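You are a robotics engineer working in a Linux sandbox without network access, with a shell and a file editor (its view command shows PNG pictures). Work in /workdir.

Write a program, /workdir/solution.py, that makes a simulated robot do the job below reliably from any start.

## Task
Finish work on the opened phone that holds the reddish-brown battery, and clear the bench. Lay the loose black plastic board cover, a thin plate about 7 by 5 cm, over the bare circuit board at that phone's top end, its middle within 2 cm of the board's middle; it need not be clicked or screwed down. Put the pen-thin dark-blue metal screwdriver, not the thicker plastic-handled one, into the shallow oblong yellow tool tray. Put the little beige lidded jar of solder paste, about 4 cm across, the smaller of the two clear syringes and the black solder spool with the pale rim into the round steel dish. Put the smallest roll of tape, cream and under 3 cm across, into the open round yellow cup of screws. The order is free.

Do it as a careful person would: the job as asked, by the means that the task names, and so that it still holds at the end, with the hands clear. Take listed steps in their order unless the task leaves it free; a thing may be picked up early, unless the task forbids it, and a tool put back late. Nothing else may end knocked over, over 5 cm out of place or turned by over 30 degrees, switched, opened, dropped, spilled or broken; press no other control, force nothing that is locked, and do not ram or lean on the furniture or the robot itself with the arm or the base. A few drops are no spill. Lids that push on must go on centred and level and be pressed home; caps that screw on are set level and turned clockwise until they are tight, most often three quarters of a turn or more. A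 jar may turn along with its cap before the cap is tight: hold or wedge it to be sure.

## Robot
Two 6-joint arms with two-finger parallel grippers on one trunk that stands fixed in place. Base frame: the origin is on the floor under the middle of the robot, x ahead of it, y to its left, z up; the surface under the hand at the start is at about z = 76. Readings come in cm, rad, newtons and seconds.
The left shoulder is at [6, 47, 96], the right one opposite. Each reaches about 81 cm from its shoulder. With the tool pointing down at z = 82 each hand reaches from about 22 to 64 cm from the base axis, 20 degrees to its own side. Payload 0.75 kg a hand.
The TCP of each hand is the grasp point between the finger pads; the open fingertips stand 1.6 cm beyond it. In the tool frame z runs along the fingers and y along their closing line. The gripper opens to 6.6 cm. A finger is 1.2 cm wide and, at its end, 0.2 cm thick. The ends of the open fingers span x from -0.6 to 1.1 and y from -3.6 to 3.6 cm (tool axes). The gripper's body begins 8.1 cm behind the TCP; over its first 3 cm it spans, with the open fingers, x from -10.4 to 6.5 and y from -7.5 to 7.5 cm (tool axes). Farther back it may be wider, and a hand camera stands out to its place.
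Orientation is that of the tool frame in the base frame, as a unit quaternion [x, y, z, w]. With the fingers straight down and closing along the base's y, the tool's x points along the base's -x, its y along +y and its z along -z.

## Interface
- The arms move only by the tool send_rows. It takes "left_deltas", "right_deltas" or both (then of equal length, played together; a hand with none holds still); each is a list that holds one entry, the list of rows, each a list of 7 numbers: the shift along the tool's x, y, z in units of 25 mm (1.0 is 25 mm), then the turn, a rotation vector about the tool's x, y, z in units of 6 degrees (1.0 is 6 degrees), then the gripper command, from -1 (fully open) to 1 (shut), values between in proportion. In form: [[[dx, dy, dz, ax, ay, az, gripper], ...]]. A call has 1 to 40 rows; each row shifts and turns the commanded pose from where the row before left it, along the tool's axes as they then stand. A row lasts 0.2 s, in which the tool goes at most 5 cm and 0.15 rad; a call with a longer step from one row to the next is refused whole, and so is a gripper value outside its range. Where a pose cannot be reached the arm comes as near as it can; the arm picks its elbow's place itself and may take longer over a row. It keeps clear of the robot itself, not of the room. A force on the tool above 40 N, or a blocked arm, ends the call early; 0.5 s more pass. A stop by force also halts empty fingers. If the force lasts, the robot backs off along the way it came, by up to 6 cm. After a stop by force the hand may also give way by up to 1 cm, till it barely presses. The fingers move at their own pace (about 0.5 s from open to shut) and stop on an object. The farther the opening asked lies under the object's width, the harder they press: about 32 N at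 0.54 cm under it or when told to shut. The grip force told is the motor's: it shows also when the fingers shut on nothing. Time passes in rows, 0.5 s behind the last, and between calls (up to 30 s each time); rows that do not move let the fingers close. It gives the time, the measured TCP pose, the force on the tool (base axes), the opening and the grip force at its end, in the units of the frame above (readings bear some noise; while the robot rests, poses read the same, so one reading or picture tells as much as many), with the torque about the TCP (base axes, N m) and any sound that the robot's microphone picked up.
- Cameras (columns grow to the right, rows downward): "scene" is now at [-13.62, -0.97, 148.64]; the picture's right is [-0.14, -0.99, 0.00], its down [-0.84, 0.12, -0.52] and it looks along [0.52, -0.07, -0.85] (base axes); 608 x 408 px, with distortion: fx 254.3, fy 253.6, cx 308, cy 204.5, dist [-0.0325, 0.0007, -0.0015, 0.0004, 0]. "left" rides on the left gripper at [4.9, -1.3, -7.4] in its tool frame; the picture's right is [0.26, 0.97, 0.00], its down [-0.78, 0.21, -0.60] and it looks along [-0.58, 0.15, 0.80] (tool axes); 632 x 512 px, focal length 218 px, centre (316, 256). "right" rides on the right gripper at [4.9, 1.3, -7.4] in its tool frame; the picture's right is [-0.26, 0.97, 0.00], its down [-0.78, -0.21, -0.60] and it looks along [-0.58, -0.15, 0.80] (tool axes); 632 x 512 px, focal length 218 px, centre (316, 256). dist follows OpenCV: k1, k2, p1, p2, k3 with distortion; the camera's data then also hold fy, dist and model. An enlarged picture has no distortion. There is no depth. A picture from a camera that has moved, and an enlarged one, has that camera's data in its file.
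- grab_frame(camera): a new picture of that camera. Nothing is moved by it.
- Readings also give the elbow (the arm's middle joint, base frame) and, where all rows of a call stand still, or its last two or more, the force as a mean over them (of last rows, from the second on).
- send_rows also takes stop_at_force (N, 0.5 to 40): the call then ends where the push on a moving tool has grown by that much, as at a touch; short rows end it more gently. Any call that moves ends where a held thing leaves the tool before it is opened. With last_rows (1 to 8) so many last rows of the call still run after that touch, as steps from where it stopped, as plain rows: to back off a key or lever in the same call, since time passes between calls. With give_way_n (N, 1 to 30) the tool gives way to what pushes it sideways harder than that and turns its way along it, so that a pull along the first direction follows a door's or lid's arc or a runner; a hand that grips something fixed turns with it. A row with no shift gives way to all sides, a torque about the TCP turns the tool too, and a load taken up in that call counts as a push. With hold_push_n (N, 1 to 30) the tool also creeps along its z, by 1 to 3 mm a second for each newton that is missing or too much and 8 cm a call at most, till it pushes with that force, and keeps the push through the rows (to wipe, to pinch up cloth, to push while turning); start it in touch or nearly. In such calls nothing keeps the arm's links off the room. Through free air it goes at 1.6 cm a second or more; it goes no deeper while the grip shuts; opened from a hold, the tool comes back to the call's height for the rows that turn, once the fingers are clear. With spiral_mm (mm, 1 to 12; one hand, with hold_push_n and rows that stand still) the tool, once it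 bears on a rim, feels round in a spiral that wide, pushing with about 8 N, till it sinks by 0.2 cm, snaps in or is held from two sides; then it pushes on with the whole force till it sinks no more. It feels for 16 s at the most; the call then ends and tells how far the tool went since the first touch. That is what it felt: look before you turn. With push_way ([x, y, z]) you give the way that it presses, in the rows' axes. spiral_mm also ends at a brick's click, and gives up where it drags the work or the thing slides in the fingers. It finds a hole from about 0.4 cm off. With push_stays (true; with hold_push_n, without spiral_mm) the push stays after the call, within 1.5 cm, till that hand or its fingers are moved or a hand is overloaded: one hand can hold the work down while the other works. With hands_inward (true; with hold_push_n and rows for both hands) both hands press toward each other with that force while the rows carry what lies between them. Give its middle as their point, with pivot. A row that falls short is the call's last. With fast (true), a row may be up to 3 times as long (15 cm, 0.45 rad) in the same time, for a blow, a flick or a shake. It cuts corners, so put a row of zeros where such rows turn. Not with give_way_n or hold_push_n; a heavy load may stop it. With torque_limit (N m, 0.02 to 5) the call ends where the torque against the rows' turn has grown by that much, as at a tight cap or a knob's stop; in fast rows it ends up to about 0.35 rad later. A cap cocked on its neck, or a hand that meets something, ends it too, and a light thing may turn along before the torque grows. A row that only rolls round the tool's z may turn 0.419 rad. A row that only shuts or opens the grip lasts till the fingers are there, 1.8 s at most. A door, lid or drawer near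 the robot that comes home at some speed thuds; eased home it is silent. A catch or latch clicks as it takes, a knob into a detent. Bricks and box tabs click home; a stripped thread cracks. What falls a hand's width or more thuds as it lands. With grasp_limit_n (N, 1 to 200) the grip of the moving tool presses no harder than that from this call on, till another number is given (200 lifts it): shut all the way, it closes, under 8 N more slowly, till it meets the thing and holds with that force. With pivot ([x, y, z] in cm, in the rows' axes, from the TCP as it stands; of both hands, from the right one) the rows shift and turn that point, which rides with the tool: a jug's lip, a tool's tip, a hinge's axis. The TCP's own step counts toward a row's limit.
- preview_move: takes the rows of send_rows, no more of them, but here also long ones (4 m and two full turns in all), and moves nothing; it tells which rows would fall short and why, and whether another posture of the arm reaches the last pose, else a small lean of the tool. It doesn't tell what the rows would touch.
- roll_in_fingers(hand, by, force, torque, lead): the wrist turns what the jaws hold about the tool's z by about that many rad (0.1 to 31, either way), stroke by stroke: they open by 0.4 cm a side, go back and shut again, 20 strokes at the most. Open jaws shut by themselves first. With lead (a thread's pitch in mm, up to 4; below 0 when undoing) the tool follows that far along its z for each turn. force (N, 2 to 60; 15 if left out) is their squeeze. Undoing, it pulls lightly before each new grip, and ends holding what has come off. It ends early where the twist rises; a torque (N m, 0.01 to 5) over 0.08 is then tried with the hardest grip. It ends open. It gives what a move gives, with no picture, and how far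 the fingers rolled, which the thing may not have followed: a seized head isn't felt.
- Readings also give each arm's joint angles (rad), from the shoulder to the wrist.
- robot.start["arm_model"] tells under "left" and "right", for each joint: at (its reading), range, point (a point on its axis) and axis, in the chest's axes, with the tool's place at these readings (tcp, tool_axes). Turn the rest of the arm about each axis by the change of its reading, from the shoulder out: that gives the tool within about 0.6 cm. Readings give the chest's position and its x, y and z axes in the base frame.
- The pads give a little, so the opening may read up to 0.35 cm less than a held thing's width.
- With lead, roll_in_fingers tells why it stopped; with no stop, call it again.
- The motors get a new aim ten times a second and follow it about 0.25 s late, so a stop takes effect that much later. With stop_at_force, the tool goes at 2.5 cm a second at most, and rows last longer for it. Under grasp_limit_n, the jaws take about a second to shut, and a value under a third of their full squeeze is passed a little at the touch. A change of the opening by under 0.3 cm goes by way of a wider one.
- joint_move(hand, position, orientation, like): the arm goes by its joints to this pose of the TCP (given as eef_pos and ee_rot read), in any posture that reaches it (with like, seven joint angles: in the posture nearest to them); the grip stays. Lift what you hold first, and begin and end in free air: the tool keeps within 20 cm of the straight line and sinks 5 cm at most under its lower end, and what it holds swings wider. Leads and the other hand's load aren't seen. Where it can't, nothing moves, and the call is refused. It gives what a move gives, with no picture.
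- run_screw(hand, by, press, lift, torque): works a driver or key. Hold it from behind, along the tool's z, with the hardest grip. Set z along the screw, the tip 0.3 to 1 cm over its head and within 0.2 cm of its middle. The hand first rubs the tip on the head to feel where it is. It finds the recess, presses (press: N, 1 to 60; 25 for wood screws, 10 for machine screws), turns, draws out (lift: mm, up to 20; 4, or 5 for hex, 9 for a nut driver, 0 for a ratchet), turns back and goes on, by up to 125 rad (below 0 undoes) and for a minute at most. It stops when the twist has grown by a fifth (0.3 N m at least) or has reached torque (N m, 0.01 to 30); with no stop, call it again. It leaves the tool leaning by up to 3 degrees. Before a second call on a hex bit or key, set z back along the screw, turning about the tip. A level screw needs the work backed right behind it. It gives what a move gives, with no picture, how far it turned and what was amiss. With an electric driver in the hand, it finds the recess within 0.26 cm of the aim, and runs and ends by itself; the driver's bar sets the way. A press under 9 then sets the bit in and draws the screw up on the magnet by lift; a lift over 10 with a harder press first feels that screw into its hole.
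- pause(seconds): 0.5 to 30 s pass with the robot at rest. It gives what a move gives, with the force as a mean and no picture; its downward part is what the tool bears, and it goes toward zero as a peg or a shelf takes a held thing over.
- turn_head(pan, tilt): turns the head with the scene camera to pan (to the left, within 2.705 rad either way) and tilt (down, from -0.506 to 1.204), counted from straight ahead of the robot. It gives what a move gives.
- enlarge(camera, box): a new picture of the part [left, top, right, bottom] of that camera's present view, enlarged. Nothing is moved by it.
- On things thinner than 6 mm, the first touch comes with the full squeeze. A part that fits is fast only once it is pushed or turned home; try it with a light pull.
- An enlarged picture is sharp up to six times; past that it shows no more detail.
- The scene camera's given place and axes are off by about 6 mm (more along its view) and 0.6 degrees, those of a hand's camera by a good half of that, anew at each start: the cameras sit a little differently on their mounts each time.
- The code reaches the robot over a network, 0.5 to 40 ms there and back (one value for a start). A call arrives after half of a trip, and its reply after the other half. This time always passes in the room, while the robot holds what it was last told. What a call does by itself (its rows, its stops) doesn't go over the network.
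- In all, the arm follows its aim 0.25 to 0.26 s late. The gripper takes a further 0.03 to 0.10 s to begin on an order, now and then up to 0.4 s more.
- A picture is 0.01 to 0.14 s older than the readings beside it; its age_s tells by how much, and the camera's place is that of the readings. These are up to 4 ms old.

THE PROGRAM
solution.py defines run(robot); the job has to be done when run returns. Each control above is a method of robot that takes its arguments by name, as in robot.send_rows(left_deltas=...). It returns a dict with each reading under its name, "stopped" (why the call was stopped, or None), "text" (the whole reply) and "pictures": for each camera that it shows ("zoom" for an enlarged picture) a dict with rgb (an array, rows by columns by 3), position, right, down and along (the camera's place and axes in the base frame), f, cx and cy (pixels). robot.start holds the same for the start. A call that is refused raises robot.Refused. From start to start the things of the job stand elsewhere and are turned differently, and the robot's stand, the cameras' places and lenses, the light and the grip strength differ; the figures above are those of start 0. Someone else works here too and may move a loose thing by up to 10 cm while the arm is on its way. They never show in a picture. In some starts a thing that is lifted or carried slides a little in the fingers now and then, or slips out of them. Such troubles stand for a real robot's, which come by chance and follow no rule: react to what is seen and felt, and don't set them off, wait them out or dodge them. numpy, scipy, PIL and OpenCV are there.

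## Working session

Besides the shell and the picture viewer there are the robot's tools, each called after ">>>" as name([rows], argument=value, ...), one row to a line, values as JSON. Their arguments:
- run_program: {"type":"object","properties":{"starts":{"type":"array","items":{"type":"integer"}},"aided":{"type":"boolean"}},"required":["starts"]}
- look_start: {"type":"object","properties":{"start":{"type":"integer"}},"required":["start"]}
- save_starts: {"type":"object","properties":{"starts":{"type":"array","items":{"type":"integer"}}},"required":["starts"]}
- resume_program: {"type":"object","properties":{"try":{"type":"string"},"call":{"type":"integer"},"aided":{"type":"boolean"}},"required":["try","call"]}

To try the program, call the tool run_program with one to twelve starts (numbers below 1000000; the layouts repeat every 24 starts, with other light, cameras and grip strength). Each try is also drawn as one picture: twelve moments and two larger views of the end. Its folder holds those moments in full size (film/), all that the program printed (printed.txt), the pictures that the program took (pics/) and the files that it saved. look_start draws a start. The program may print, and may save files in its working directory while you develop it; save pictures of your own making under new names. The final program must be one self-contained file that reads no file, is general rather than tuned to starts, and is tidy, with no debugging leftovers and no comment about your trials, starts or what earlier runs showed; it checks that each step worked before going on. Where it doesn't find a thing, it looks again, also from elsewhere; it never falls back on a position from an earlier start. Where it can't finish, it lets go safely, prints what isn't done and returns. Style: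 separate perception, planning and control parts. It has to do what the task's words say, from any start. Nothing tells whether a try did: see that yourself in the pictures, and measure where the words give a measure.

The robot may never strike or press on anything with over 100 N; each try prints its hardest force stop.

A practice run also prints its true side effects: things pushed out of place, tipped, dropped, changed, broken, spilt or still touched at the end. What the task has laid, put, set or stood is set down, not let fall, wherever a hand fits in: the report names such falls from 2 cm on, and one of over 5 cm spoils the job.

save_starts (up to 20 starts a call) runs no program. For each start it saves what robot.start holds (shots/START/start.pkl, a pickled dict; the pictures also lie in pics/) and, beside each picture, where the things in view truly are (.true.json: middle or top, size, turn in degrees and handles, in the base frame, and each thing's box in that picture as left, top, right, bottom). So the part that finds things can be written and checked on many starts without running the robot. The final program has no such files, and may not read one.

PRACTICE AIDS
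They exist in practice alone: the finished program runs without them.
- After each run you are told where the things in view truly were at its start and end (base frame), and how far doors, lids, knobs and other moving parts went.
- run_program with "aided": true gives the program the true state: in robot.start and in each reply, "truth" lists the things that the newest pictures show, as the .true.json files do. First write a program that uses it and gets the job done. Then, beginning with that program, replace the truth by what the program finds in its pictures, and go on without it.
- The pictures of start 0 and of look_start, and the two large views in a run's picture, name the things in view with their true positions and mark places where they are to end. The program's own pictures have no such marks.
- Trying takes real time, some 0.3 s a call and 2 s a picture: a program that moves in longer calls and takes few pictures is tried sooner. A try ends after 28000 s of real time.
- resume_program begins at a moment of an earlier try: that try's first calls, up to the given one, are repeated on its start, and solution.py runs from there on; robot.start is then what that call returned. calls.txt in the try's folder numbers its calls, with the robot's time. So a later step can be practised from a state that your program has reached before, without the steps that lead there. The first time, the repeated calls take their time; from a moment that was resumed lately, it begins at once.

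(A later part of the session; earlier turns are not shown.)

View /workdir/v/a.png

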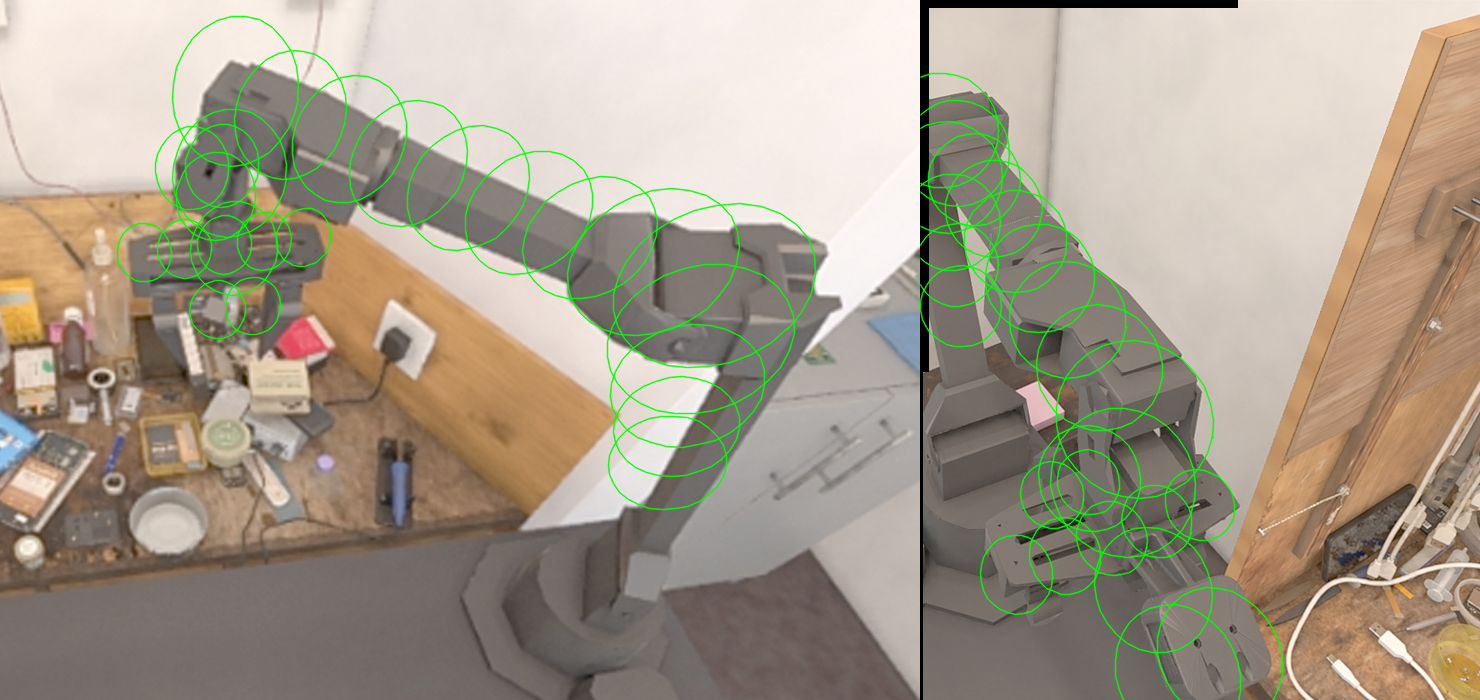

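```bash
cd /workdir; ls; wc -l src/*; cat build.py; cat src/a_head.py src/b_views.py
```

```text
__pycache__
build.py
core.py
d10.py
dev.py
fr.py
pics
reg0.py
runs
shots
solution.py
src
start0
t1.py
t10.py
t11.py
t12.py
t13.py
t14.py
t15.py
t16.py
t17.py
t2.py
t3.py
t4.py
t5.py
t6.py
t7.py
t8.py
t9.py
truth.py
v
  104 src/a_head.py
  286 src/b_views.py
   77 src/c_edges.py
  140 src/d_kinds.py
  189 src/e_find.py
   91 src/f_hand.py
  133 src/g_model.py
  243 src/h_plan.py
  207 src/i_control.py
   89 src/j_job.py
 1559 total
import glob,sys
src=''.join(open(f).read() for f in sorted(glob.glob('/workdir/src/[a-y]_*.py')))
open('/workdir/core.py','w').write(src)
"""Finish the opened phone and clear the repair bench with a two-armed robot.

The file has four parts:
  perception  head-camera stereo, finding things, fixing the hand's true pose by its camera
  planning    arm kinematics, clearance, choice of hand, grasp, place and way
  control     friction-compensated arm moves, guarded descents and the grippers
  job         the six pick-and-place steps, each checked and repeated where it failed

Lengths are in cm, angles in rad, poses are 4 x 4 matrices in the base frame.
"""
from dataclasses import dataclass, replace
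from functools import cached_property

import cv2
import numpy as np
from scipy import ndimage
from scipy.spatial.transform import Rotation

BENCH_Z = 76.0
BENCH_MIDDLE, BENCH_HALF = (43.5, 0.0), (22.5, 32.0)   # the part that the hands can reach
UP = np.array([0.0, 0.0, 1.0])
HANDS = ("left", "right")
DOWN = np.diag([-1.0, 1.0, -1.0])   # the fingers point down and close along y


class Trouble(Exception):
    """A step did not work out; it may be tried again."""


# ======================================================================================
# Geometry
# ======================================================================================

def turn(vector):
    """Rotation matrix of a rotation vector."""
    return cv2.Rodrigues(np.asarray(vector, float))[0]


def turns(axis, angles):
    return Rotation.from_rotvec(np.multiply.outer(angles, axis)).as_matrix()


def turn_vector(rotation):
    return Rotation.from_matrix(rotation).as_rotvec()


def pose_of(position, rotation=None):
    """The pose, or the stack of poses, with that position and rotation."""
    rotation = np.eye(3) if rotation is None else rotation
    pose = np.zeros(np.broadcast_shapes(np.shape(position)[:-1], rotation.shape[:-2]) + (4, 4))
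    pose[..., :3, :3], pose[..., :3, 3], pose[..., 3, 3] = rotation, position, 1
    return pose


def inverse(pose):
    rotation = pose[:3, :3].T
    return pose_of(-rotation @ pose[:3, 3], rotation)


def carry(pose, points):
    """Points of a frame, given in the frame that its pose is given in."""
    return np.asarray(points, float) @ pose[:3, :3].T + pose[:3, 3]


def carry_all(poses, points):
    """The points under each of a stack of poses."""
    return points @ poses[:, :3, :3].transpose(0, 2, 1) + poses[:, None, :3, 3]


def shifted(pose, shift):
    return pose_of(pose[..., :3, 3] + shift, pose[..., :3, :3])


def pose_gap(start, end):
    """Distance and angle between two poses."""
    return (np.linalg.norm(end[:3, 3] - start[:3, 3]),
            np.linalg.norm(turn_vector(start[:3, :3].T @ end[:3, :3])))


def between(start, end, part):
    twist = turn_vector(start[:3, :3].T @ end[:3, :3])
    return pose_of(start[:3, 3] + part * (end[:3, 3] - start[:3, 3]),
                   start[:3, :3] @ turn(part * twist))


def line_of(start, end, stride=1.0):
    """Poses on the straight way from start to end; 1 cm counts as much as 0.04 rad."""
    distance, angle = pose_gap(start, end)
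    count = int(max(distance, angle / 0.04) / stride) + 1
    return np.array([between(start, end, part) for part in np.linspace(0, 1, count + 1)])


def unit(vectors):
    return vectors / np.linalg.norm(vectors, axis=-1, keepdims=True)


def heading(angle):
    return np.array([np.cos(angle), np.sin(angle), 0.0])


def wrapped(angle, period=2 * np.pi):
    return (angle + period / 2) % period - period / 2


# ======================================================================================
# Perception: pictures, top views and stereo
# ======================================================================================

class Grid:
    """A level raster. Its rows run along the heading `angle`, its columns to the left."""

    def __init__(self, centre, half_size, step, angle=0.0):
        self.step = step
        self.shape = tuple(2 * int(round(half / step)) + 1 for half in half_size)
        axes = step * np.column_stack([heading(angle + np.pi / 2)[:2], heading(angle)[:2]])
        middle = (np.array(self.shape[::-1]) - 1) / 2
        self.matrix = np.eye(3)
        self.matrix[:2, :2] = axes
        self.matrix[:2, 2] = np.asarray(centre[:2]) - axes @ middle

    def points(self, cells, z=BENCH_Z):
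        """Base-frame points of (column, row) cells."""
        flat = np.asarray(cells, float) @ self.matrix[:2, :2].T + self.matrix[:2, 2]
        return np.concatenate([flat, np.broadcast_to(z, flat.shape[:-1])[..., None]], -1)

    def cells(self, points):
        back = np.linalg.inv(self.matrix)
        return np.asarray(points)[..., :2] @ back[:2, :2].T + back[:2, 2]

    def all_points(self, z=BENCH_Z):
        return self.points(np.moveaxis(np.indices(self.shape)[::-1], 0, -1), z)

    def sample(self, layer, points):
        """The layer's values in the cells nearest to the points."""
        cells = np.rint(self.cells(points)).astype(int)
        return layer[np.clip(cells[..., 1], 0, self.shape[0] - 1),
                     np.clip(cells[..., 0], 0, self.shape[1] - 1)]


@dataclass(frozen=True, eq=False)
class View:
    """A picture with its pinhole camera; `free` marks the pixels that show the room."""
    rgb: np.ndarray
    lens: np.ndarray
    pose: np.ndarray
    free: np.ndarray

    @classmethod
    def of(cls, picture):
        lens = np.array([[picture["f"], 0, picture["cx"] - 0.5],
                         [0, picture["f"], picture["cy"] - 0.5], [0, 0, 1]])
        axes = np.column_stack([picture[name] for name in ("right", "down", "along")])
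        pose = pose_of(picture["position"], Rotation.from_matrix(axes).as_matrix())
        rgb = np.ascontiguousarray(picture["rgb"], np.uint8)
        return cls(rgb, lens, pose, np.full(rgb.shape[:2], 255, np.uint8))

    @classmethod
    def mosaic(cls, tiles):
        """One view out of enlargements that were taken from the same place."""
        focal = min(tile.lens[0, 0] for tile in tiles)
        lens = np.diag([focal, focal, 1.0])
        corners = np.vstack([
            np.array([[0, 0, 1], [*tile.free.shape[::-1], 1]]) @ (lens @ np.linalg.inv(tile.lens)).T
            for tile in tiles])[:, :2]
        lens[:2, 2] = -corners.min(0)
        size = tuple(np.ptp(corners, axis=0).astype(int))
        rgb, free = np.zeros((size[1], size[0], 3), np.uint8), np.zeros(size[::-1], np.uint8)
        for tile in tiles:
            warp = (lens @ tile.pose[:3, :3].T @ tiles[0].pose[:3, :3] @ np.linalg.inv(tile.lens))
            inside = cv2.warpPerspective(tile.free, warp, size)
            inside = cv2.erode(inside, np.ones((5, 5), np.uint8)) == 255
            rgb[inside] = cv2.warpPerspective(tile.rgb, warp, size, flags=cv2.INTER_CUBIC)[inside]
            free[inside] = 255
        return cls(rgb, lens, tiles[0].pose, free)

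    @property
    def position(self):
        return self.pose[:3, 3]

    def at(self, pose):
        return replace(self, pose=pose)

    def nudged(self, step):
        return self.at(self.pose @ pose_of(step[:3], turn(step[3:])))

    def project(self, points):
        local = carry(inverse(self.pose), points) @ self.lens.T
        return local[..., :2] / np.maximum(local[..., 2:], 1e-3)

    def rays(self, pixels):
        local = (np.asarray(pixels, float) - self.lens[:2, 2]) / self.lens[0, 0]
        return np.concatenate([local, np.ones_like(local[..., :1])], -1) @ self.pose[:3, :3].T

    def hit(self, pixels, z=BENCH_Z):
        """Where the pixels' rays meet the level z."""
        rays = self.rays(pixels)
        return self.position + rays * ((z - self.position[2]) / rays[..., 2])[..., None]

    def slide(self, points, z):
        """The points, moved along their lines of sight to the level z."""
        rays = np.asarray(points) - self.position
        return self.position + rays * ((z - self.position[2]) / rays[..., 2])[..., None]

    def top_view(self, grid, z=BENCH_Z):
        """The picture laid on the level z, and the cells that it covers."""
        lift = np.vstack([grid.matrix[:2], [0, 0, z]]) - np.outer(self.position, [0, 0, 1])
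        warp = self.lens @ self.pose[:3, :3].T @ lift
        rows, columns = grid.shape
        middle = grid.points([columns / 2, rows / 2], z)
        scale = grid.step * self.lens[0, 0] / np.linalg.norm(middle - self.position)
        rgb = cv2.GaussianBlur(self.rgb, (0, 0), 0.35 * scale) if scale > 1.5 else self.rgb
        flags = cv2.INTER_LINEAR | cv2.WARP_INVERSE_MAP
        seen = cv2.warpPerspective(self.free, warp, (columns, rows), flags=flags) == 255
        seen &= warp[2, 0] * np.arange(columns) + warp[2, 1] * np.arange(rows)[:, None] > -warp[2, 2]
        return cv2.warpPerspective(rgb, warp, (columns, rows), flags=flags), seen


def texture(rgb, fine=0.7, coarse=4.0):
    """The picture's detail, freed of its light and shade and evened in contrast."""
    grey = np.log(cv2.cvtColor(rgb, cv2.COLOR_RGB2GRAY).astype(np.float32) + 12)
    detail = cv2.GaussianBlur(grey, (0, 0), fine) - cv2.GaussianBlur(grey, (0, 0), coarse)
    return detail / np.sqrt(cv2.GaussianBlur(detail * detail, (0, 0), coarse) + 0.02 ** 2)


def peak_of(scores):
    """(column, row) of the highest score, to a fraction of a cell; None on the border."""
    column, row = cv2.minMaxLoc(scores)[3]
    if not (0 < row < scores.shape[0] - 1 and 0 < column < scores.shape[1] - 1):
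        return None
    near = scores[row - 1:row + 2, column - 1:column + 2].astype(float)
    slope = np.array([near[1, 2] - near[1, 0], near[2, 1] - near[0, 1]]) / 2
    mixed = (near[2, 2] + near[0, 0] - near[0, 2] - near[2, 0]) / 4
    bend = np.array([[near[1, 0] + near[1, 2] - 2 * near[1, 1], mixed],
                     [mixed, near[0, 1] + near[2, 1] - 2 * near[1, 1]]])
    if np.linalg.eigvalsh(bend)[1] > -1e-6:
        return None
    return np.array([column, row]) - np.clip(np.linalg.solve(bend, slope), -1, 1)


def match_patches(first, second, grid, half, reach, stride, least=0.55):
    """Bench-level points where two views show the same patch of texture."""
    (one, seen_one), (other, seen_other) = first.top_view(grid), second.top_view(grid)
    one, other = texture(one), texture(other)
    window = np.ones((2 * half + 1, 2 * half + 1), np.uint8)
    usable = cv2.erode((seen_one & seen_other).astype(np.uint8), window)
    usable &= cv2.cornerMinEigenVal(one, 2 * half + 1) > 0.004
    edge = half + reach
    pairs = []
    for row in range(edge, grid.shape[0] - edge, stride):
        for column in range(edge, grid.shape[1] - edge, stride):
            if not usable[row, column]:
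                continue
            scores = cv2.matchTemplate(
                other[row - edge:row + edge + 1, column - edge:column + edge + 1],
                one[row - half:row + half + 1, column - half:column + half + 1],
                cv2.TM_CCOEFF_NORMED)
            peak = peak_of(scores) if scores.max() > least else None
            if peak is not None:
                pairs.append([(column, row), peak + (column - reach, row - reach)])
    points = grid.points(np.reshape(pairs, (-1, 2, 2)))
    return points[:, 0], points[:, 1]


def robust_fit(misfit, spread, scales, start=None, below=1.0):
    """Parameters near zero (within `spread`) that make most rows of misfit() small.

    Rows larger than the scale count ever less; negative entries may be `below` times as large.
    """
    guess = np.zeros(len(spread)) if start is None else start.copy()
    for scale in scales:
        for _ in range(3):
            errors = misfit(guess)
            slopes = np.stack([(misfit(guess + step) - errors).ravel()
                               for step in np.diag(spread) * 1e-3], 1) * 1e3
            size = np.sum(np.where(errors < 0, errors / below, errors) ** 2, 1) / scale ** 2
            weights = np.repeat((1 + size) ** -2 / scale ** 2, errors.shape[1])
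            normal = slopes.T @ (slopes * weights[:, None]) + np.eye(len(spread))
            pull = slopes.T @ (weights * errors.ravel()) + guess / spread
            guess = guess - spread * np.linalg.solve(normal, pull)
    return guess


def pair_misfit(left, right, pixels_left, pixels_right):
    """How far matched rays miss each other on the bench: across and along the baseline."""
    gap = right.hit(pixels_right) - left.hit(pixels_left)
    along = unit(left.position - right.position)
    return gap @ np.column_stack([np.cross(UP, along), along])


def calibrate_head(pairs):
    """The head camera's error on its mount, as a step along its own axes.

    Each pair of views is from one tilt and two pans, and there are two tilts. A pair's rays must
    meet, and for the bare bench they must meet at its level; much lies above that, nothing below.
    """
    spread, error = np.array([0.5, 0.5, 0.9, 0.007, 0.007, 0.007]), np.zeros(6)
    for step, reach, stride, scales in ((0.16, 14, 12, (0.5, 0.2, 0.1, 0.05)),
                                        (0.07, 5, 16, (0.05, 0.03, 0.02, 0.02))):
        grid, matches = Grid(BENCH_MIDDLE, BENCH_HALF, step), []
        for pair in pairs:
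            left, right = (view.nudged(error) for view in pair)
            here, there = match_patches(left, right, grid, 9, reach, stride)
            matches.append((left.project(here), right.project(there)))
        if sum(len(pixels) for pixels, _ in matches) < 200:
            raise Trouble("the head camera's views of the bench do not match")

        def misfit(trial):
            return np.concatenate([pair_misfit(left.nudged(trial), right.nudged(trial), *pixels)
                                   for (left, right), pixels in zip(pairs, matches)])

        error = robust_fit(misfit, spread, scales, error, below=np.array([1.0, 3.0]))
    return error


def disparities(left, right, least, count):
    """By how many columns each pixel lies further left in the right picture; NaN if unsure.

    Each picture is given as its pixels and the mask of those that show something.
    """
    margin = count + max(least, 0)
    pictures = [np.pad(np.clip(128 + 45 * texture(rgb, 0.6, 6.0), 0, 255).astype(np.uint8),
                       ((0, 0), (margin, 8))) for rgb, _ in (left, right)]
    matcher = cv2.StereoSGBM_create(
        minDisparity=least, numDisparities=count, blockSize=5, P1=400, P2=3200, disp12MaxDiff=1,
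        preFilterCap=63, uniquenessRatio=12, speckleWindowSize=120, speckleRange=1)
    shift = (matcher.compute(*pictures)[:, margin:-8] / 16).astype(np.float32)
    seen_left, seen_right = (cv2.erode(seen.astype(np.uint8), np.ones((17, 17), np.uint8))
                             for _, seen in (left, right))
    sure = (shift >= least) & (seen_left > 0)
    one, other = texture(left[0]), texture(right[0])
    rows, columns = np.indices(shift.shape, np.float32)

    def mean(layer):
        return cv2.GaussianBlur(layer, (0, 0), 2.5)

    slope = cv2.Sobel(one, cv2.CV_32F, 1, 0, scale=1 / 8)
    for _ in range(2):
        moved = cv2.remap(other, columns - shift, rows, cv2.INTER_CUBIC)
        aim = shift * slope * slope + (moved - one) * slope
        better = mean(aim * sure) / (mean(slope * slope * sure) + 1e-6)
        shift = np.where(np.abs(better - shift) < 0.7, better, shift)
    moved = cv2.remap(other, columns - shift, rows, cv2.INTER_CUBIC)
    sure &= cv2.remap(seen_right, columns - shift, rows, cv2.INTER_NEAREST) > 0
    sure &= mean(one * moved) > 0.7 * np.sqrt(mean(one * one) * mean(moved * moved))
    sure &= mean(slope * slope) > 0.004
    return np.where(sure, shift, np.nan)


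def bench_heights(left, right, grid, highest=22.0):
    """Height over the bench of what each cell of the left top view shows; NaN if unsure.

    The grid's columns must run along the line from the right camera to the left one.
    """
    base, above = np.linalg.norm(left.position - right.position), left.position[2] - BENCH_Z
    count = 16 * int(np.ceil((base * highest / (above - highest) / grid.step + 4) / 16))
    mirrored = [[np.ascontiguousarray(layer[:, ::-1]) for layer in view.top_view(grid)]
                for view in (left, right)]
    shift = disparities(*mirrored, -3, count)[:, ::-1] * grid.step
    return above * shift / (base + shift)


def room_points(left, right, focal=560.0, nearest=35.0, farthest=140.0):
    """The points of the room that two views agree on."""
    base = np.linalg.norm(right.position - left.position)
    across = unit(right.position - left.position)
    down = unit(np.cross(left.pose[:3, 2] + right.pose[:3, 2], across))
    axes = np.column_stack([across, down, np.cross(across, down)])
    size = int(1.7 * focal), int(1.5 * focal)
    lens = np.array([[focal, 0, size[0] / 2], [0, focal, size[1] / 2], [0, 0, 1]])
    pictures = []
    for view in (left, right):
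        warp = lens @ axes.T @ view.pose[:3, :3] @ np.linalg.inv(view.lens)
        pictures.append((cv2.warpPerspective(view.rgb, warp, size),
                         cv2.warpPerspective(view.free, warp, size) == 255))
    least = int(focal * base / farthest)
    shift = disparities(*pictures, least, 16 * int((focal * base / nearest - least) / 16 + 1))
    rows, columns = np.nonzero(np.isfinite(shift))
    rays = np.column_stack([columns, rows, np.ones(len(rows))]) @ (axes @ np.linalg.inv(lens)).T
    return left.position + rays * (focal * base / shift[rows, columns])[:, None]


def without_strays(points, cell, least):
    """The points that have at least so many others in the cells round them."""
    cells = np.floor((points - points.min(0)) / cell).astype(int)
    counts = np.zeros(cells.max(0) + 1, np.float32)
    np.add.at(counts, tuple(cells.T), 1)
    near = 27 * ndimage.uniform_filter(counts, 3, mode="constant")
    return points[(near[tuple(cells.T)] >= least) & (counts[tuple(cells.T)] >= least / 10)]
```

```bash
cd /workdir; cat src/c_edges.py src/d_kinds.py src/e_find.py
```

```text
# ======================================================================================
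# Perception: colours and edges
# ======================================================================================

# The darker third of the bench's wood, in the light that all colours below are given for.
WOOD = np.array([72.0, 54.0, 37.0])


def darker_third(top_view):
    rgb, seen = top_view
    return np.maximum(np.percentile(rgb[seen], 30, axis=0), 1)


def shade_and_hue(rgb):
    red, green, blue = np.moveaxis(np.log(np.asarray(rgb, np.float32) + 10), -1, 0)
    return np.stack([(red + green + blue) / 3, red - green, blue - green], -1)


@dataclass(frozen=True)
class Colour:
    """A colour, with how far its brightness and its hue may stray (as log ratios)."""
    rgb: tuple
    shade_spread: float
    hue_spread: float

    def likeness(self, shades, gain):
        """How well (0 to 1) pixels fit, in a camera whose channels have that gain and clip."""
        off = shades - shade_and_hue(np.minimum(gain * self.rgb, 255))
        off /= np.float32([self.shade_spread, self.hue_spread, self.hue_spread])
        return 1 / (1 + np.sum(off * off, -1) ** 2)


class Edges:
    """Scores lines in space by the colour steps that a view shows across them."""

    def __init__(self, view, blur=0.9):
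        self.view = view
        smooth = cv2.GaussianBlur(np.sqrt(view.rgb.astype(np.float32) + 4), (0, 0), blur)
        free = (view.free > 0)[..., None]
        self.steps = [cv2.Sobel(smooth, cv2.CV_32F, *order, scale=blur / 8) * free
                      for order in ((1, 0), (0, 1))]

    def strength(self, pieces):
        """Edge strength (0 to 1) of short pieces, given as (trials, count, 2 ends, 3)."""
        ends = self.view.project(pieces).astype(np.float32)
        middle, along = ends.mean(-2), ends[..., 1, :] - ends[..., 0, :]
        along /= np.linalg.norm(along, axis=-1, keepdims=True) + 1e-9
        right, down = (cv2.remap(step, middle, None, cv2.INTER_LINEAR) for step in self.steps)
        across = np.linalg.norm(right * along[..., 1:] - down * along[..., :1], axis=-1)
        lengthwise = np.linalg.norm(right * along[..., :1] + down * along[..., 1:], axis=-1)
        clean = np.maximum(across - lengthwise, 0)
        return clean / (clean + 0.5)


def pieces_of(corners, spacing=0.25):
    """A line through the corners, cut into short pieces."""
    cut = []
    for start, end in zip(corners[:-1], corners[1:]):
        count = int(np.ceil(np.linalg.norm(np.subtract(end, start)) / spacing))
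        points = np.linspace(start, end, count + 1)
        cut.append(np.stack([points[:-1], points[1:]], 1))
    return np.concatenate(cut)


def climb(score, reach, step, rounds=4):
    """The parameters within `reach` of zero with the best score: a raster, then finer ones."""
    best, reach, step = np.zeros(len(reach)), np.array(reach, float), np.array(step, float)
    for _ in range(rounds):
        axes = [np.arange(-count, count + 1) * by for count, by in zip(np.rint(reach / step), step)]
        trials = best + np.stack(np.meshgrid(*axes, indexing="ij"), -1).reshape(-1, len(best))
        parts = np.array_split(trials, len(trials) // 500 + 1)
        scores = np.concatenate([score(part) for part in parts])
        best = trials[np.argmax(scores)]
        reach, step = np.minimum(reach, step / 2), step / 2
    return best, scores.max()


# ======================================================================================
# Perception: what the things look like
# ======================================================================================

CHARCOAL = Colour((64, 57, 53), 0.45, 0.11)
BLACK = Colour((32, 26, 22), 0.75, 0.35)
DARK = Colour((52, 48, 44), 0.65, 0.25)
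GREY = Colour((165, 148, 138), 0.45, 0.12)
STEEL = Colour((165, 152, 140), 0.55, 0.13)
CREAM = Colour((225, 200, 172), 0.42, 0.16)
WHITE = Colour((245, 230, 205), 0.35, 0.16)
BEIGE = Colour((180, 150, 115), 0.35, 0.15)
GREEN = Colour((130, 150, 118), 0.45, 0.16)
RED_BROWN = Colour((172, 106, 70), 0.3, 0.16)
DARK_BLUE = Colour((24, 46, 112), 0.5, 0.4)
YELLOW = Colour((178, 120, 45), 0.4, 0.22)
OLIVE = Colour((146, 108, 42), 0.4, 0.22)


def ring(inner, outer):
    return lambda x, y: (np.hypot(x, y) >= inner) & (np.hypot(x, y) <= outer)


def strip(back, front, right, left):
    return lambda x, y: (x >= back) & (x <= front) & (y >= right) & (y <= left)


def bars(back, front, inner, outer):
    """The area from `back` to `front` along x that lies `inner` to `outer` off the x axis."""
    return lambda x, y: (x >= back) & (x <= front) & (np.abs(y) >= inner) & (np.abs(y) <= outer)


def border(half_length, half_width, breadth):
    return lambda x, y: np.abs(np.maximum(np.abs(x) - half_length, np.abs(y) - half_width)
                               + breadth / 2) <= breadth / 2


def circle(radius, z):
    angles = np.linspace(0, 2 * np.pi, int(24 + 8 * radius))
    return pieces_of([radius * heading(angle) + z * UP for angle in angles], 1.0)


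def oblong(back, front, half_width, z, corner=0.3):
    return pieces_of([(x, y, z) for x, y in [
        (back + corner, half_width), (front - corner, half_width), (front, half_width - corner),
        (front, corner - half_width), (front - corner, -half_width), (back + corner, -half_width),
        (back, corner - half_width), (back, half_width - corner), (back + corner, half_width)]], 0.4)


def profile(*corners):
    """Both flanks of a rod, from (x, radius) corners."""
    flank = pieces_of([(x, radius, 0) for x, radius in corners], 0.2)
    return np.concatenate([flank, flank * [1, -1, 1]])


@dataclass(frozen=True, eq=False)
class Kind:
    """A kind of thing in its own frame: x along it, z up from its underside or a rod's axis."""
    name: str
    face: float              # height of the face that shows from above
    paint: tuple             # (area, colour, weight); under 0 where the face lacks the colour
    lines: tuple             # the edges that show
    period: float = 0.0      # the least turn that leaves it the same; 0 if it is round
    radius: float = 0.0      # of a rod that lies on its side; 0 for all else
    least: float = 0.2       # the lowest score of a true sighting
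    least_edges: float = 0.0

    @cached_property
    def outline(self):
        return np.concatenate(self.lines)

    @cached_property
    def reach(self):
        return np.linalg.norm(self.outline[..., :2], axis=-1).max()

    @cached_property
    def bounds(self):
        return self.outline.min((0, 1)), self.outline.max((0, 1))

    def rise(self, pitch):
        """How high the origin lies over the level that the thing rests on."""
        low, high = self.bounds
        return self.radius + max(-low[0] * np.sin(pitch), -high[0] * np.sin(pitch))


COVER = Kind(
    "board cover", 0.2, least=0.36, period=np.pi,
    paint=((strip(-3.3, 3.3, -2.0, 2.0), CHARCOAL, 1), (strip(-3.3, 3.3, 2.0, 2.35), CHARCOAL, 1),
           (strip(-3.3, 3.3, -2.35, -2.0), CHARCOAL, 1), (border(4.1, 3.1, 0.4), CHARCOAL, -0.5)),
    lines=(oblong(-3.45, 3.45, 2.47, 0.2),))
SCREWDRIVER = Kind(
    "screwdriver", 0.0, least=0.42, period=2 * np.pi, radius=0.5,
    paint=((bars(0.9, 4.6, 0, 0.3), DARK_BLUE, 1), (bars(-2.2, 0.3, 0, 0.25), DARK_BLUE, 1),
           (bars(-2.5, 5.0, 0.8, 1.2), DARK_BLUE, -1), (bars(5.0, 5.8, 0, 0.4), DARK_BLUE, -0.5),
           (bars(-3.8, -2.8, 0, 0.4), DARK_BLUE, -0.5), (bars(-1.1, -0.8, 0, 0.4), DARK_BLUE, -0.2)),
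    lines=(profile((5.3, 0), (5.0, 0.48), (3.0, 0.48), (0.9, 0.38), (0.4, 0.45), (-1.4, 0.47),
                   (-2.0, 0.25), (-2.5, 0.2), (-2.5, 0)), profile((4.82, 0), (4.8, 0.4))))
SYRINGE = Kind(
    "small syringe", 0.0, least=0.47, period=2 * np.pi, radius=0.5,
    paint=((bars(-2.0, 0.3, 0.2, 0.4), GREY, 1), (bars(0.9, 2.3, 0, 0.35), GREY, 1),
           (bars(-1.6, 2.3, 0.7, 1.0), GREY, -1), (bars(-2.3, -1.9, 0.5, 0.75), GREY, 0.5),
           (bars(-3.3, -2.6, 0.6, 1.0), GREY, -0.5), (bars(-1.8, 0.3, 0, 0.1), WHITE, 0.5)),
    lines=(profile((3.3, 0.1), (2.8, 0.12), (2.4, 0.48), (-1.85, 0.48), (-1.9, 0.82), (-2.25, 0.82),
                   (-2.3, 0.15), (-2.6, 0.15), (-2.65, 0.42), (-2.95, 0.35), (-3.05, 0)),))
TAPE = Kind(
    "small tape roll", 1.1, least=0.5,
    paint=((ring(1.1, 1.32), CREAM, 1), (ring(0, 0.95), CREAM, -1), (ring(1.6, 1.9), CREAM, -0.3)),
    lines=(circle(1.33, 1.1), circle(1.08, 1.1)))
SPOOL = Kind(
    "solder spool", 2.3, least=0.4,
    paint=((ring(1.52, 1.9), CREAM, 1), (ring(0, 1.35), BLACK, 1)),
    lines=(circle(1.95, 2.3), circle(1.48, 2.3)))
JAR = Kind(
    "solder paste jar", 2.9, least=0.3,
    paint=((ring(0, 1.05), WHITE, 1), (ring(1.13, 1.27), GREEN, 0.5), (ring(1.37, 1.58), BEIGE, 1),
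           (ring(1.9, 2.3), WHITE, -0.3)),
    lines=(circle(1.62, 2.85), circle(1.3, 2.9), circle(1.13, 2.9)))
PHONE = Kind(
    "opened phone", 0.7, least=0.3, period=2 * np.pi,
    paint=((bars(-5.4, -3.7, 0, 2.9), RED_BROWN, 1), (bars(1.3, 2.3, 0, 2.9), RED_BROWN, 1),
           (bars(-2.9, 0.4, 0, 2.2), WHITE, 0.5), (bars(3.0, 7.6, 0, 3.2), DARK, 1),
           (bars(-7.7, -6.0, 0, 3.2), DARK, 1)),
    lines=(oblong(-8.15, 8.15, 3.75, 0.75, 0.6), oblong(-5.65, 2.45, 3.15, 0.7, 0.1)))
TRAY = Kind(
    "tool tray", 1.4, least=0.3, period=np.pi,
    paint=((border(5.1, 4.1, 0.45), YELLOW, 1), (border(6.2, 5.2, 0.5), YELLOW, -0.5)),
    lines=(oblong(-5.1, 5.1, 4.13, 1.4, 0.45), oblong(-4.78, 4.78, 3.78, 1.4)))
DISH = Kind(
    "steel dish", 3.5, least=0.28,
    paint=((ring(0, 4.8), STEEL, 1), (ring(4.0, 4.8), STEEL, 1), (ring(5.3, 6.0), STEEL, -1)),
    lines=(circle(5.0, 3.5),))
CUP = Kind(
    "screw cup", 1.7, least=0.12,
    paint=((ring(0, 3.1), OLIVE, 1), (ring(2.4, 3.1), OLIVE, 1), (ring(3.6, 4.2), OLIVE, -1)),
    lines=(circle(3.25, 3.4), circle(2.95, 0.0)))

DESTINATIONS = (PHONE, TRAY, DISH, CUP)
FLOORS = {DISH: 0.15, CUP: 0.3}


# ======================================================================================
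# Perception: finding things
# ======================================================================================

@dataclass(frozen=True, eq=False)
class Thing:
    """A thing where it was seen."""
    kind: Kind
    position: np.ndarray
    yaw: float = 0.0
    pitch: float = 0.0
    score: float = 0.0

    @property
    def pose(self):
        return pose_of(self.position, turn(self.yaw * UP) @ turn([0, -self.pitch, 0]))

    @property
    def level(self):
        """The z of what it rests on."""
        return self.position[2] - self.kind.rise(self.pitch)

    def outside(self, points):
        """How far points lie outside the thing, seen from above; under 0 within it."""
        local = ((points - self.position) @ turn(self.yaw * UP))[..., :2]
        if not self.kind.period:
            return np.linalg.norm(local, axis=-1) - self.kind.reach
        low, high = self.kind.bounds
        return np.maximum(low[:2] - local, local - high[:2]).max(-1)

    def changed(self, change):
        """The thing shifted by change[:3], turned by change[3] and pitched up by change[4]."""
        return replace(self, position=self.position + change[:3], yaw=self.yaw + change[3],
                       pitch=self.pitch + change[4])

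    def outlines(self, changes, eye):
        """The thing's edges, as they show from the eye, after each of the changes."""
        positions = self.position + changes[:, :3]
        yaws, pitches = self.yaw + changes[:, 3], self.pitch + changes[:, 4]
        along = np.column_stack([np.cos(yaws) * np.cos(pitches), np.sin(yaws) * np.cos(pitches),
                                 np.sin(pitches)])
        across = unit(np.cross(eye - positions if self.kind.radius else UP, along))
        axes = np.stack([along, across, np.cross(along, across)], 1)
        corners = self.kind.outline.reshape(-1, 3) @ axes + positions[:, None]
        return corners.reshape(len(changes), -1, 2, 3)


class Finder:
    """Finds things in views of one moment: by colour in the first view, then by edges."""

    def __init__(self, views, gain, centre, half_size):
        self.view, self.gain = views[0], gain
        self.edges = [Edges(view) for view in views]
        self.centre, self.half_size = centre, half_size

    def find(self, kind, level_under):
        """The best sighting of that kind of thing, or None."""
        sightings = []
        for rough in self.by_colour(kind):
            thing = self.laid(rough, level_under(rough))
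            thing = self.snap(thing, 0.3 + 0.12 * min(kind.reach, 5.0))
            if kind.radius:
                thing = self.snap(self.pitched(thing), 0.15)
            sightings.append(replace(thing, score=thing.score * rough.score))
        self.info = sightings
        best = max(sightings, key=lambda thing: thing.score, default=None)
        return best if best is not None and best.score >= kind.least else None

    def by_colour(self, kind):
        """The few places and turns at which the first view has the kind's colours."""
        grid = Grid(self.centre, self.half_size, 0.07 + 0.015 * kind.reach)
        height = BENCH_Z + kind.radius + kind.face
        rgb, seen = self.view.top_view(grid, height)
        shades = shade_and_hue(rgb)
        likeness = {colour: np.where(seen, colour.likeness(shades, self.gain), np.float32(0.4))
                    for _, colour, _ in kind.paint}
        offsets = Grid((0, 0), [kind.reach + 1.2] * 2, grid.step).all_points(0.0)
        best, yaws = np.full(grid.shape, -np.inf, np.float32), np.zeros(grid.shape)
        for yaw in np.arange(0, kind.period or 0.1, np.radians(10)):
            x, y = offsets @ heading(yaw), offsets @ heading(yaw + np.pi / 2)
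            fit = 0
            for area, colour, weight in kind.paint:
                inside = area(x, y).astype(np.float32)
                part = cv2.filter2D(likeness[colour], -1, inside / inside.sum(),
                                    borderType=cv2.BORDER_CONSTANT)
                fit = fit + abs(weight) * np.log(0.03 + (part if weight > 0 else 1 - part))
            yaws[fit > best] = yaw
            best = np.maximum(best, fit)
        best = np.exp(best / sum(abs(weight) for _, _, weight in kind.paint))
        peaks = best == cv2.dilate(best, np.ones((2 * int(1.0 / grid.step) + 1,) * 2, np.uint8))
        rows, columns = np.nonzero(peaks & (best > max(0.4, 0.7 * best.max())))
        order = np.argsort(-best[rows, columns])[:5]
        return [Thing(kind, grid.points((column, row), height - kind.face), yaws[row, column],
                      score=best[row, column]) for row, column in zip(rows[order], columns[order])]

    def laid(self, thing, level):
        """The thing, moved along the line of sight till it rests on the level."""
        face = thing.position + thing.kind.face * UP
        moved = self.view.slide(face, face[2] + level - thing.level)
        return replace(thing, position=thing.position + moved - face)

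    def strength(self, thing, changes):
        edges = self.edges[0]
        return edges.strength(thing.outlines(changes, edges.view.position)).mean(-1)

    def support(self, thing):
        """How well (0 to 1) the views show each part of the thing's outline."""
        strengths = np.mean([edges.strength(thing.outlines(np.zeros((1, 5)), edges.view.position))[0]
                             for edges in self.edges], axis=0)
        parts = [part.mean() for part in np.array_split(strengths, 10)]
        return np.exp(np.mean(np.log(np.add(parts, 0.02))))

    def snap(self, thing, reach):
        """The thing, moved on its level by up to `reach` onto its edges, and scored by them."""
        def changes(trials):
            return np.insert(trials, [2, 3], 0, axis=1)

        twist = min(0.1, reach / 3) if thing.kind.period else 0.0
        best, _ = climb(lambda trials: self.strength(thing, changes(trials)),
                        [reach, reach, twist], [0.14, 0.14, 0.22 / thing.kind.reach])
        thing = thing.changed(changes(best[None])[0])
        return replace(thing, score=self.support(thing))

    def pitched(self, rod):
        """A level rod with one end raised as far as its length in the picture calls for."""
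        sight = rod.position - self.view.position
        sight /= sight[2]

        def changes(trials):
            rises = np.array([rod.kind.rise(pitch) - rod.kind.radius for pitch in trials[:, 1]])
            shifts = np.outer(rises, sight) + np.outer(trials[:, 0], heading(rod.yaw))
            sideways = sight @ heading(rod.yaw + np.pi / 2) * np.tan(trials[:, 1])
            return np.column_stack([shifts, np.arcsin(np.clip(sideways, -1, 1)), trials[:, 1]])

        best, _ = climb(lambda trials: self.strength(rod, changes(trials)) - 0.1 * np.abs(trials[:, 1]),
                        [0.75, 0.4], [0.15, 0.08])
        return rod.changed(changes(best[None])[0])


class Survey:
    """What two calibrated views of the head camera tell of the bench."""

    def __init__(self, left, right):
        self.view = left
        base = left.position - right.position
        self.grid = Grid(BENCH_MIDDLE, BENCH_HALF, 0.06, np.arctan2(-base[0], base[1]))
        self.heights = bench_heights(left, right, self.grid)
        heights, spots = self.heights[::2, ::2], self.grid.all_points()[::2, ::2]
        known = heights > -0.6
        self.points = without_strays(
            left.slide(spots[known], BENCH_Z + np.maximum(heights[known], 0)), 0.3, 14)
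        self.gain = darker_third(left.top_view(Grid(BENCH_MIDDLE, (20, 28), 0.2))) / WOOD
        self.finder = Finder((left, right), self.gain, BENCH_MIDDLE, BENCH_HALF)
        self.things = {}

    def seen_height(self, points):
        """Height over the bench of what hides these points of it from the head."""
        return self.grid.sample(self.heights, points)

    def find(self, kind):
        if kind not in self.things:
            self.things[kind] = self.finder.find(kind, self.level_under)
        return self.things[kind]

    def vessels(self):
        """The bare vessels, in whose walls and floors stereo can't be trusted."""
        return [vessel for vessel in map(self.find, FLOORS) if vessel is not None]

    def level_under(self, thing):
        """The z of the surface round the thing."""
        if thing.kind in DESTINATIONS:
            return BENCH_Z
        for vessel in self.vessels():
            if vessel.outside(thing.position) < 0:
                return vessel.level + FLOORS[vessel.kind]
        band = self.points[np.abs(thing.outside(self.points) - 0.8) < 0.4, 2]
        level = np.median(band) if len(band) > 20 else BENCH_Z
        return level if level > BENCH_Z + 0.4 else BENCH_Z

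    def points_without(self, things):
        """The stereo points whose lines of sight pass clear of the things."""
        points = self.points
        for thing in things:
            top = carry(thing.pose, thing.kind.outline)[..., 2].max() + thing.kind.radius
            for z in np.linspace(thing.level, top, 4):
                points = points[thing.outside(self.view.slide(points, z)) > 0.4]
        return points
```

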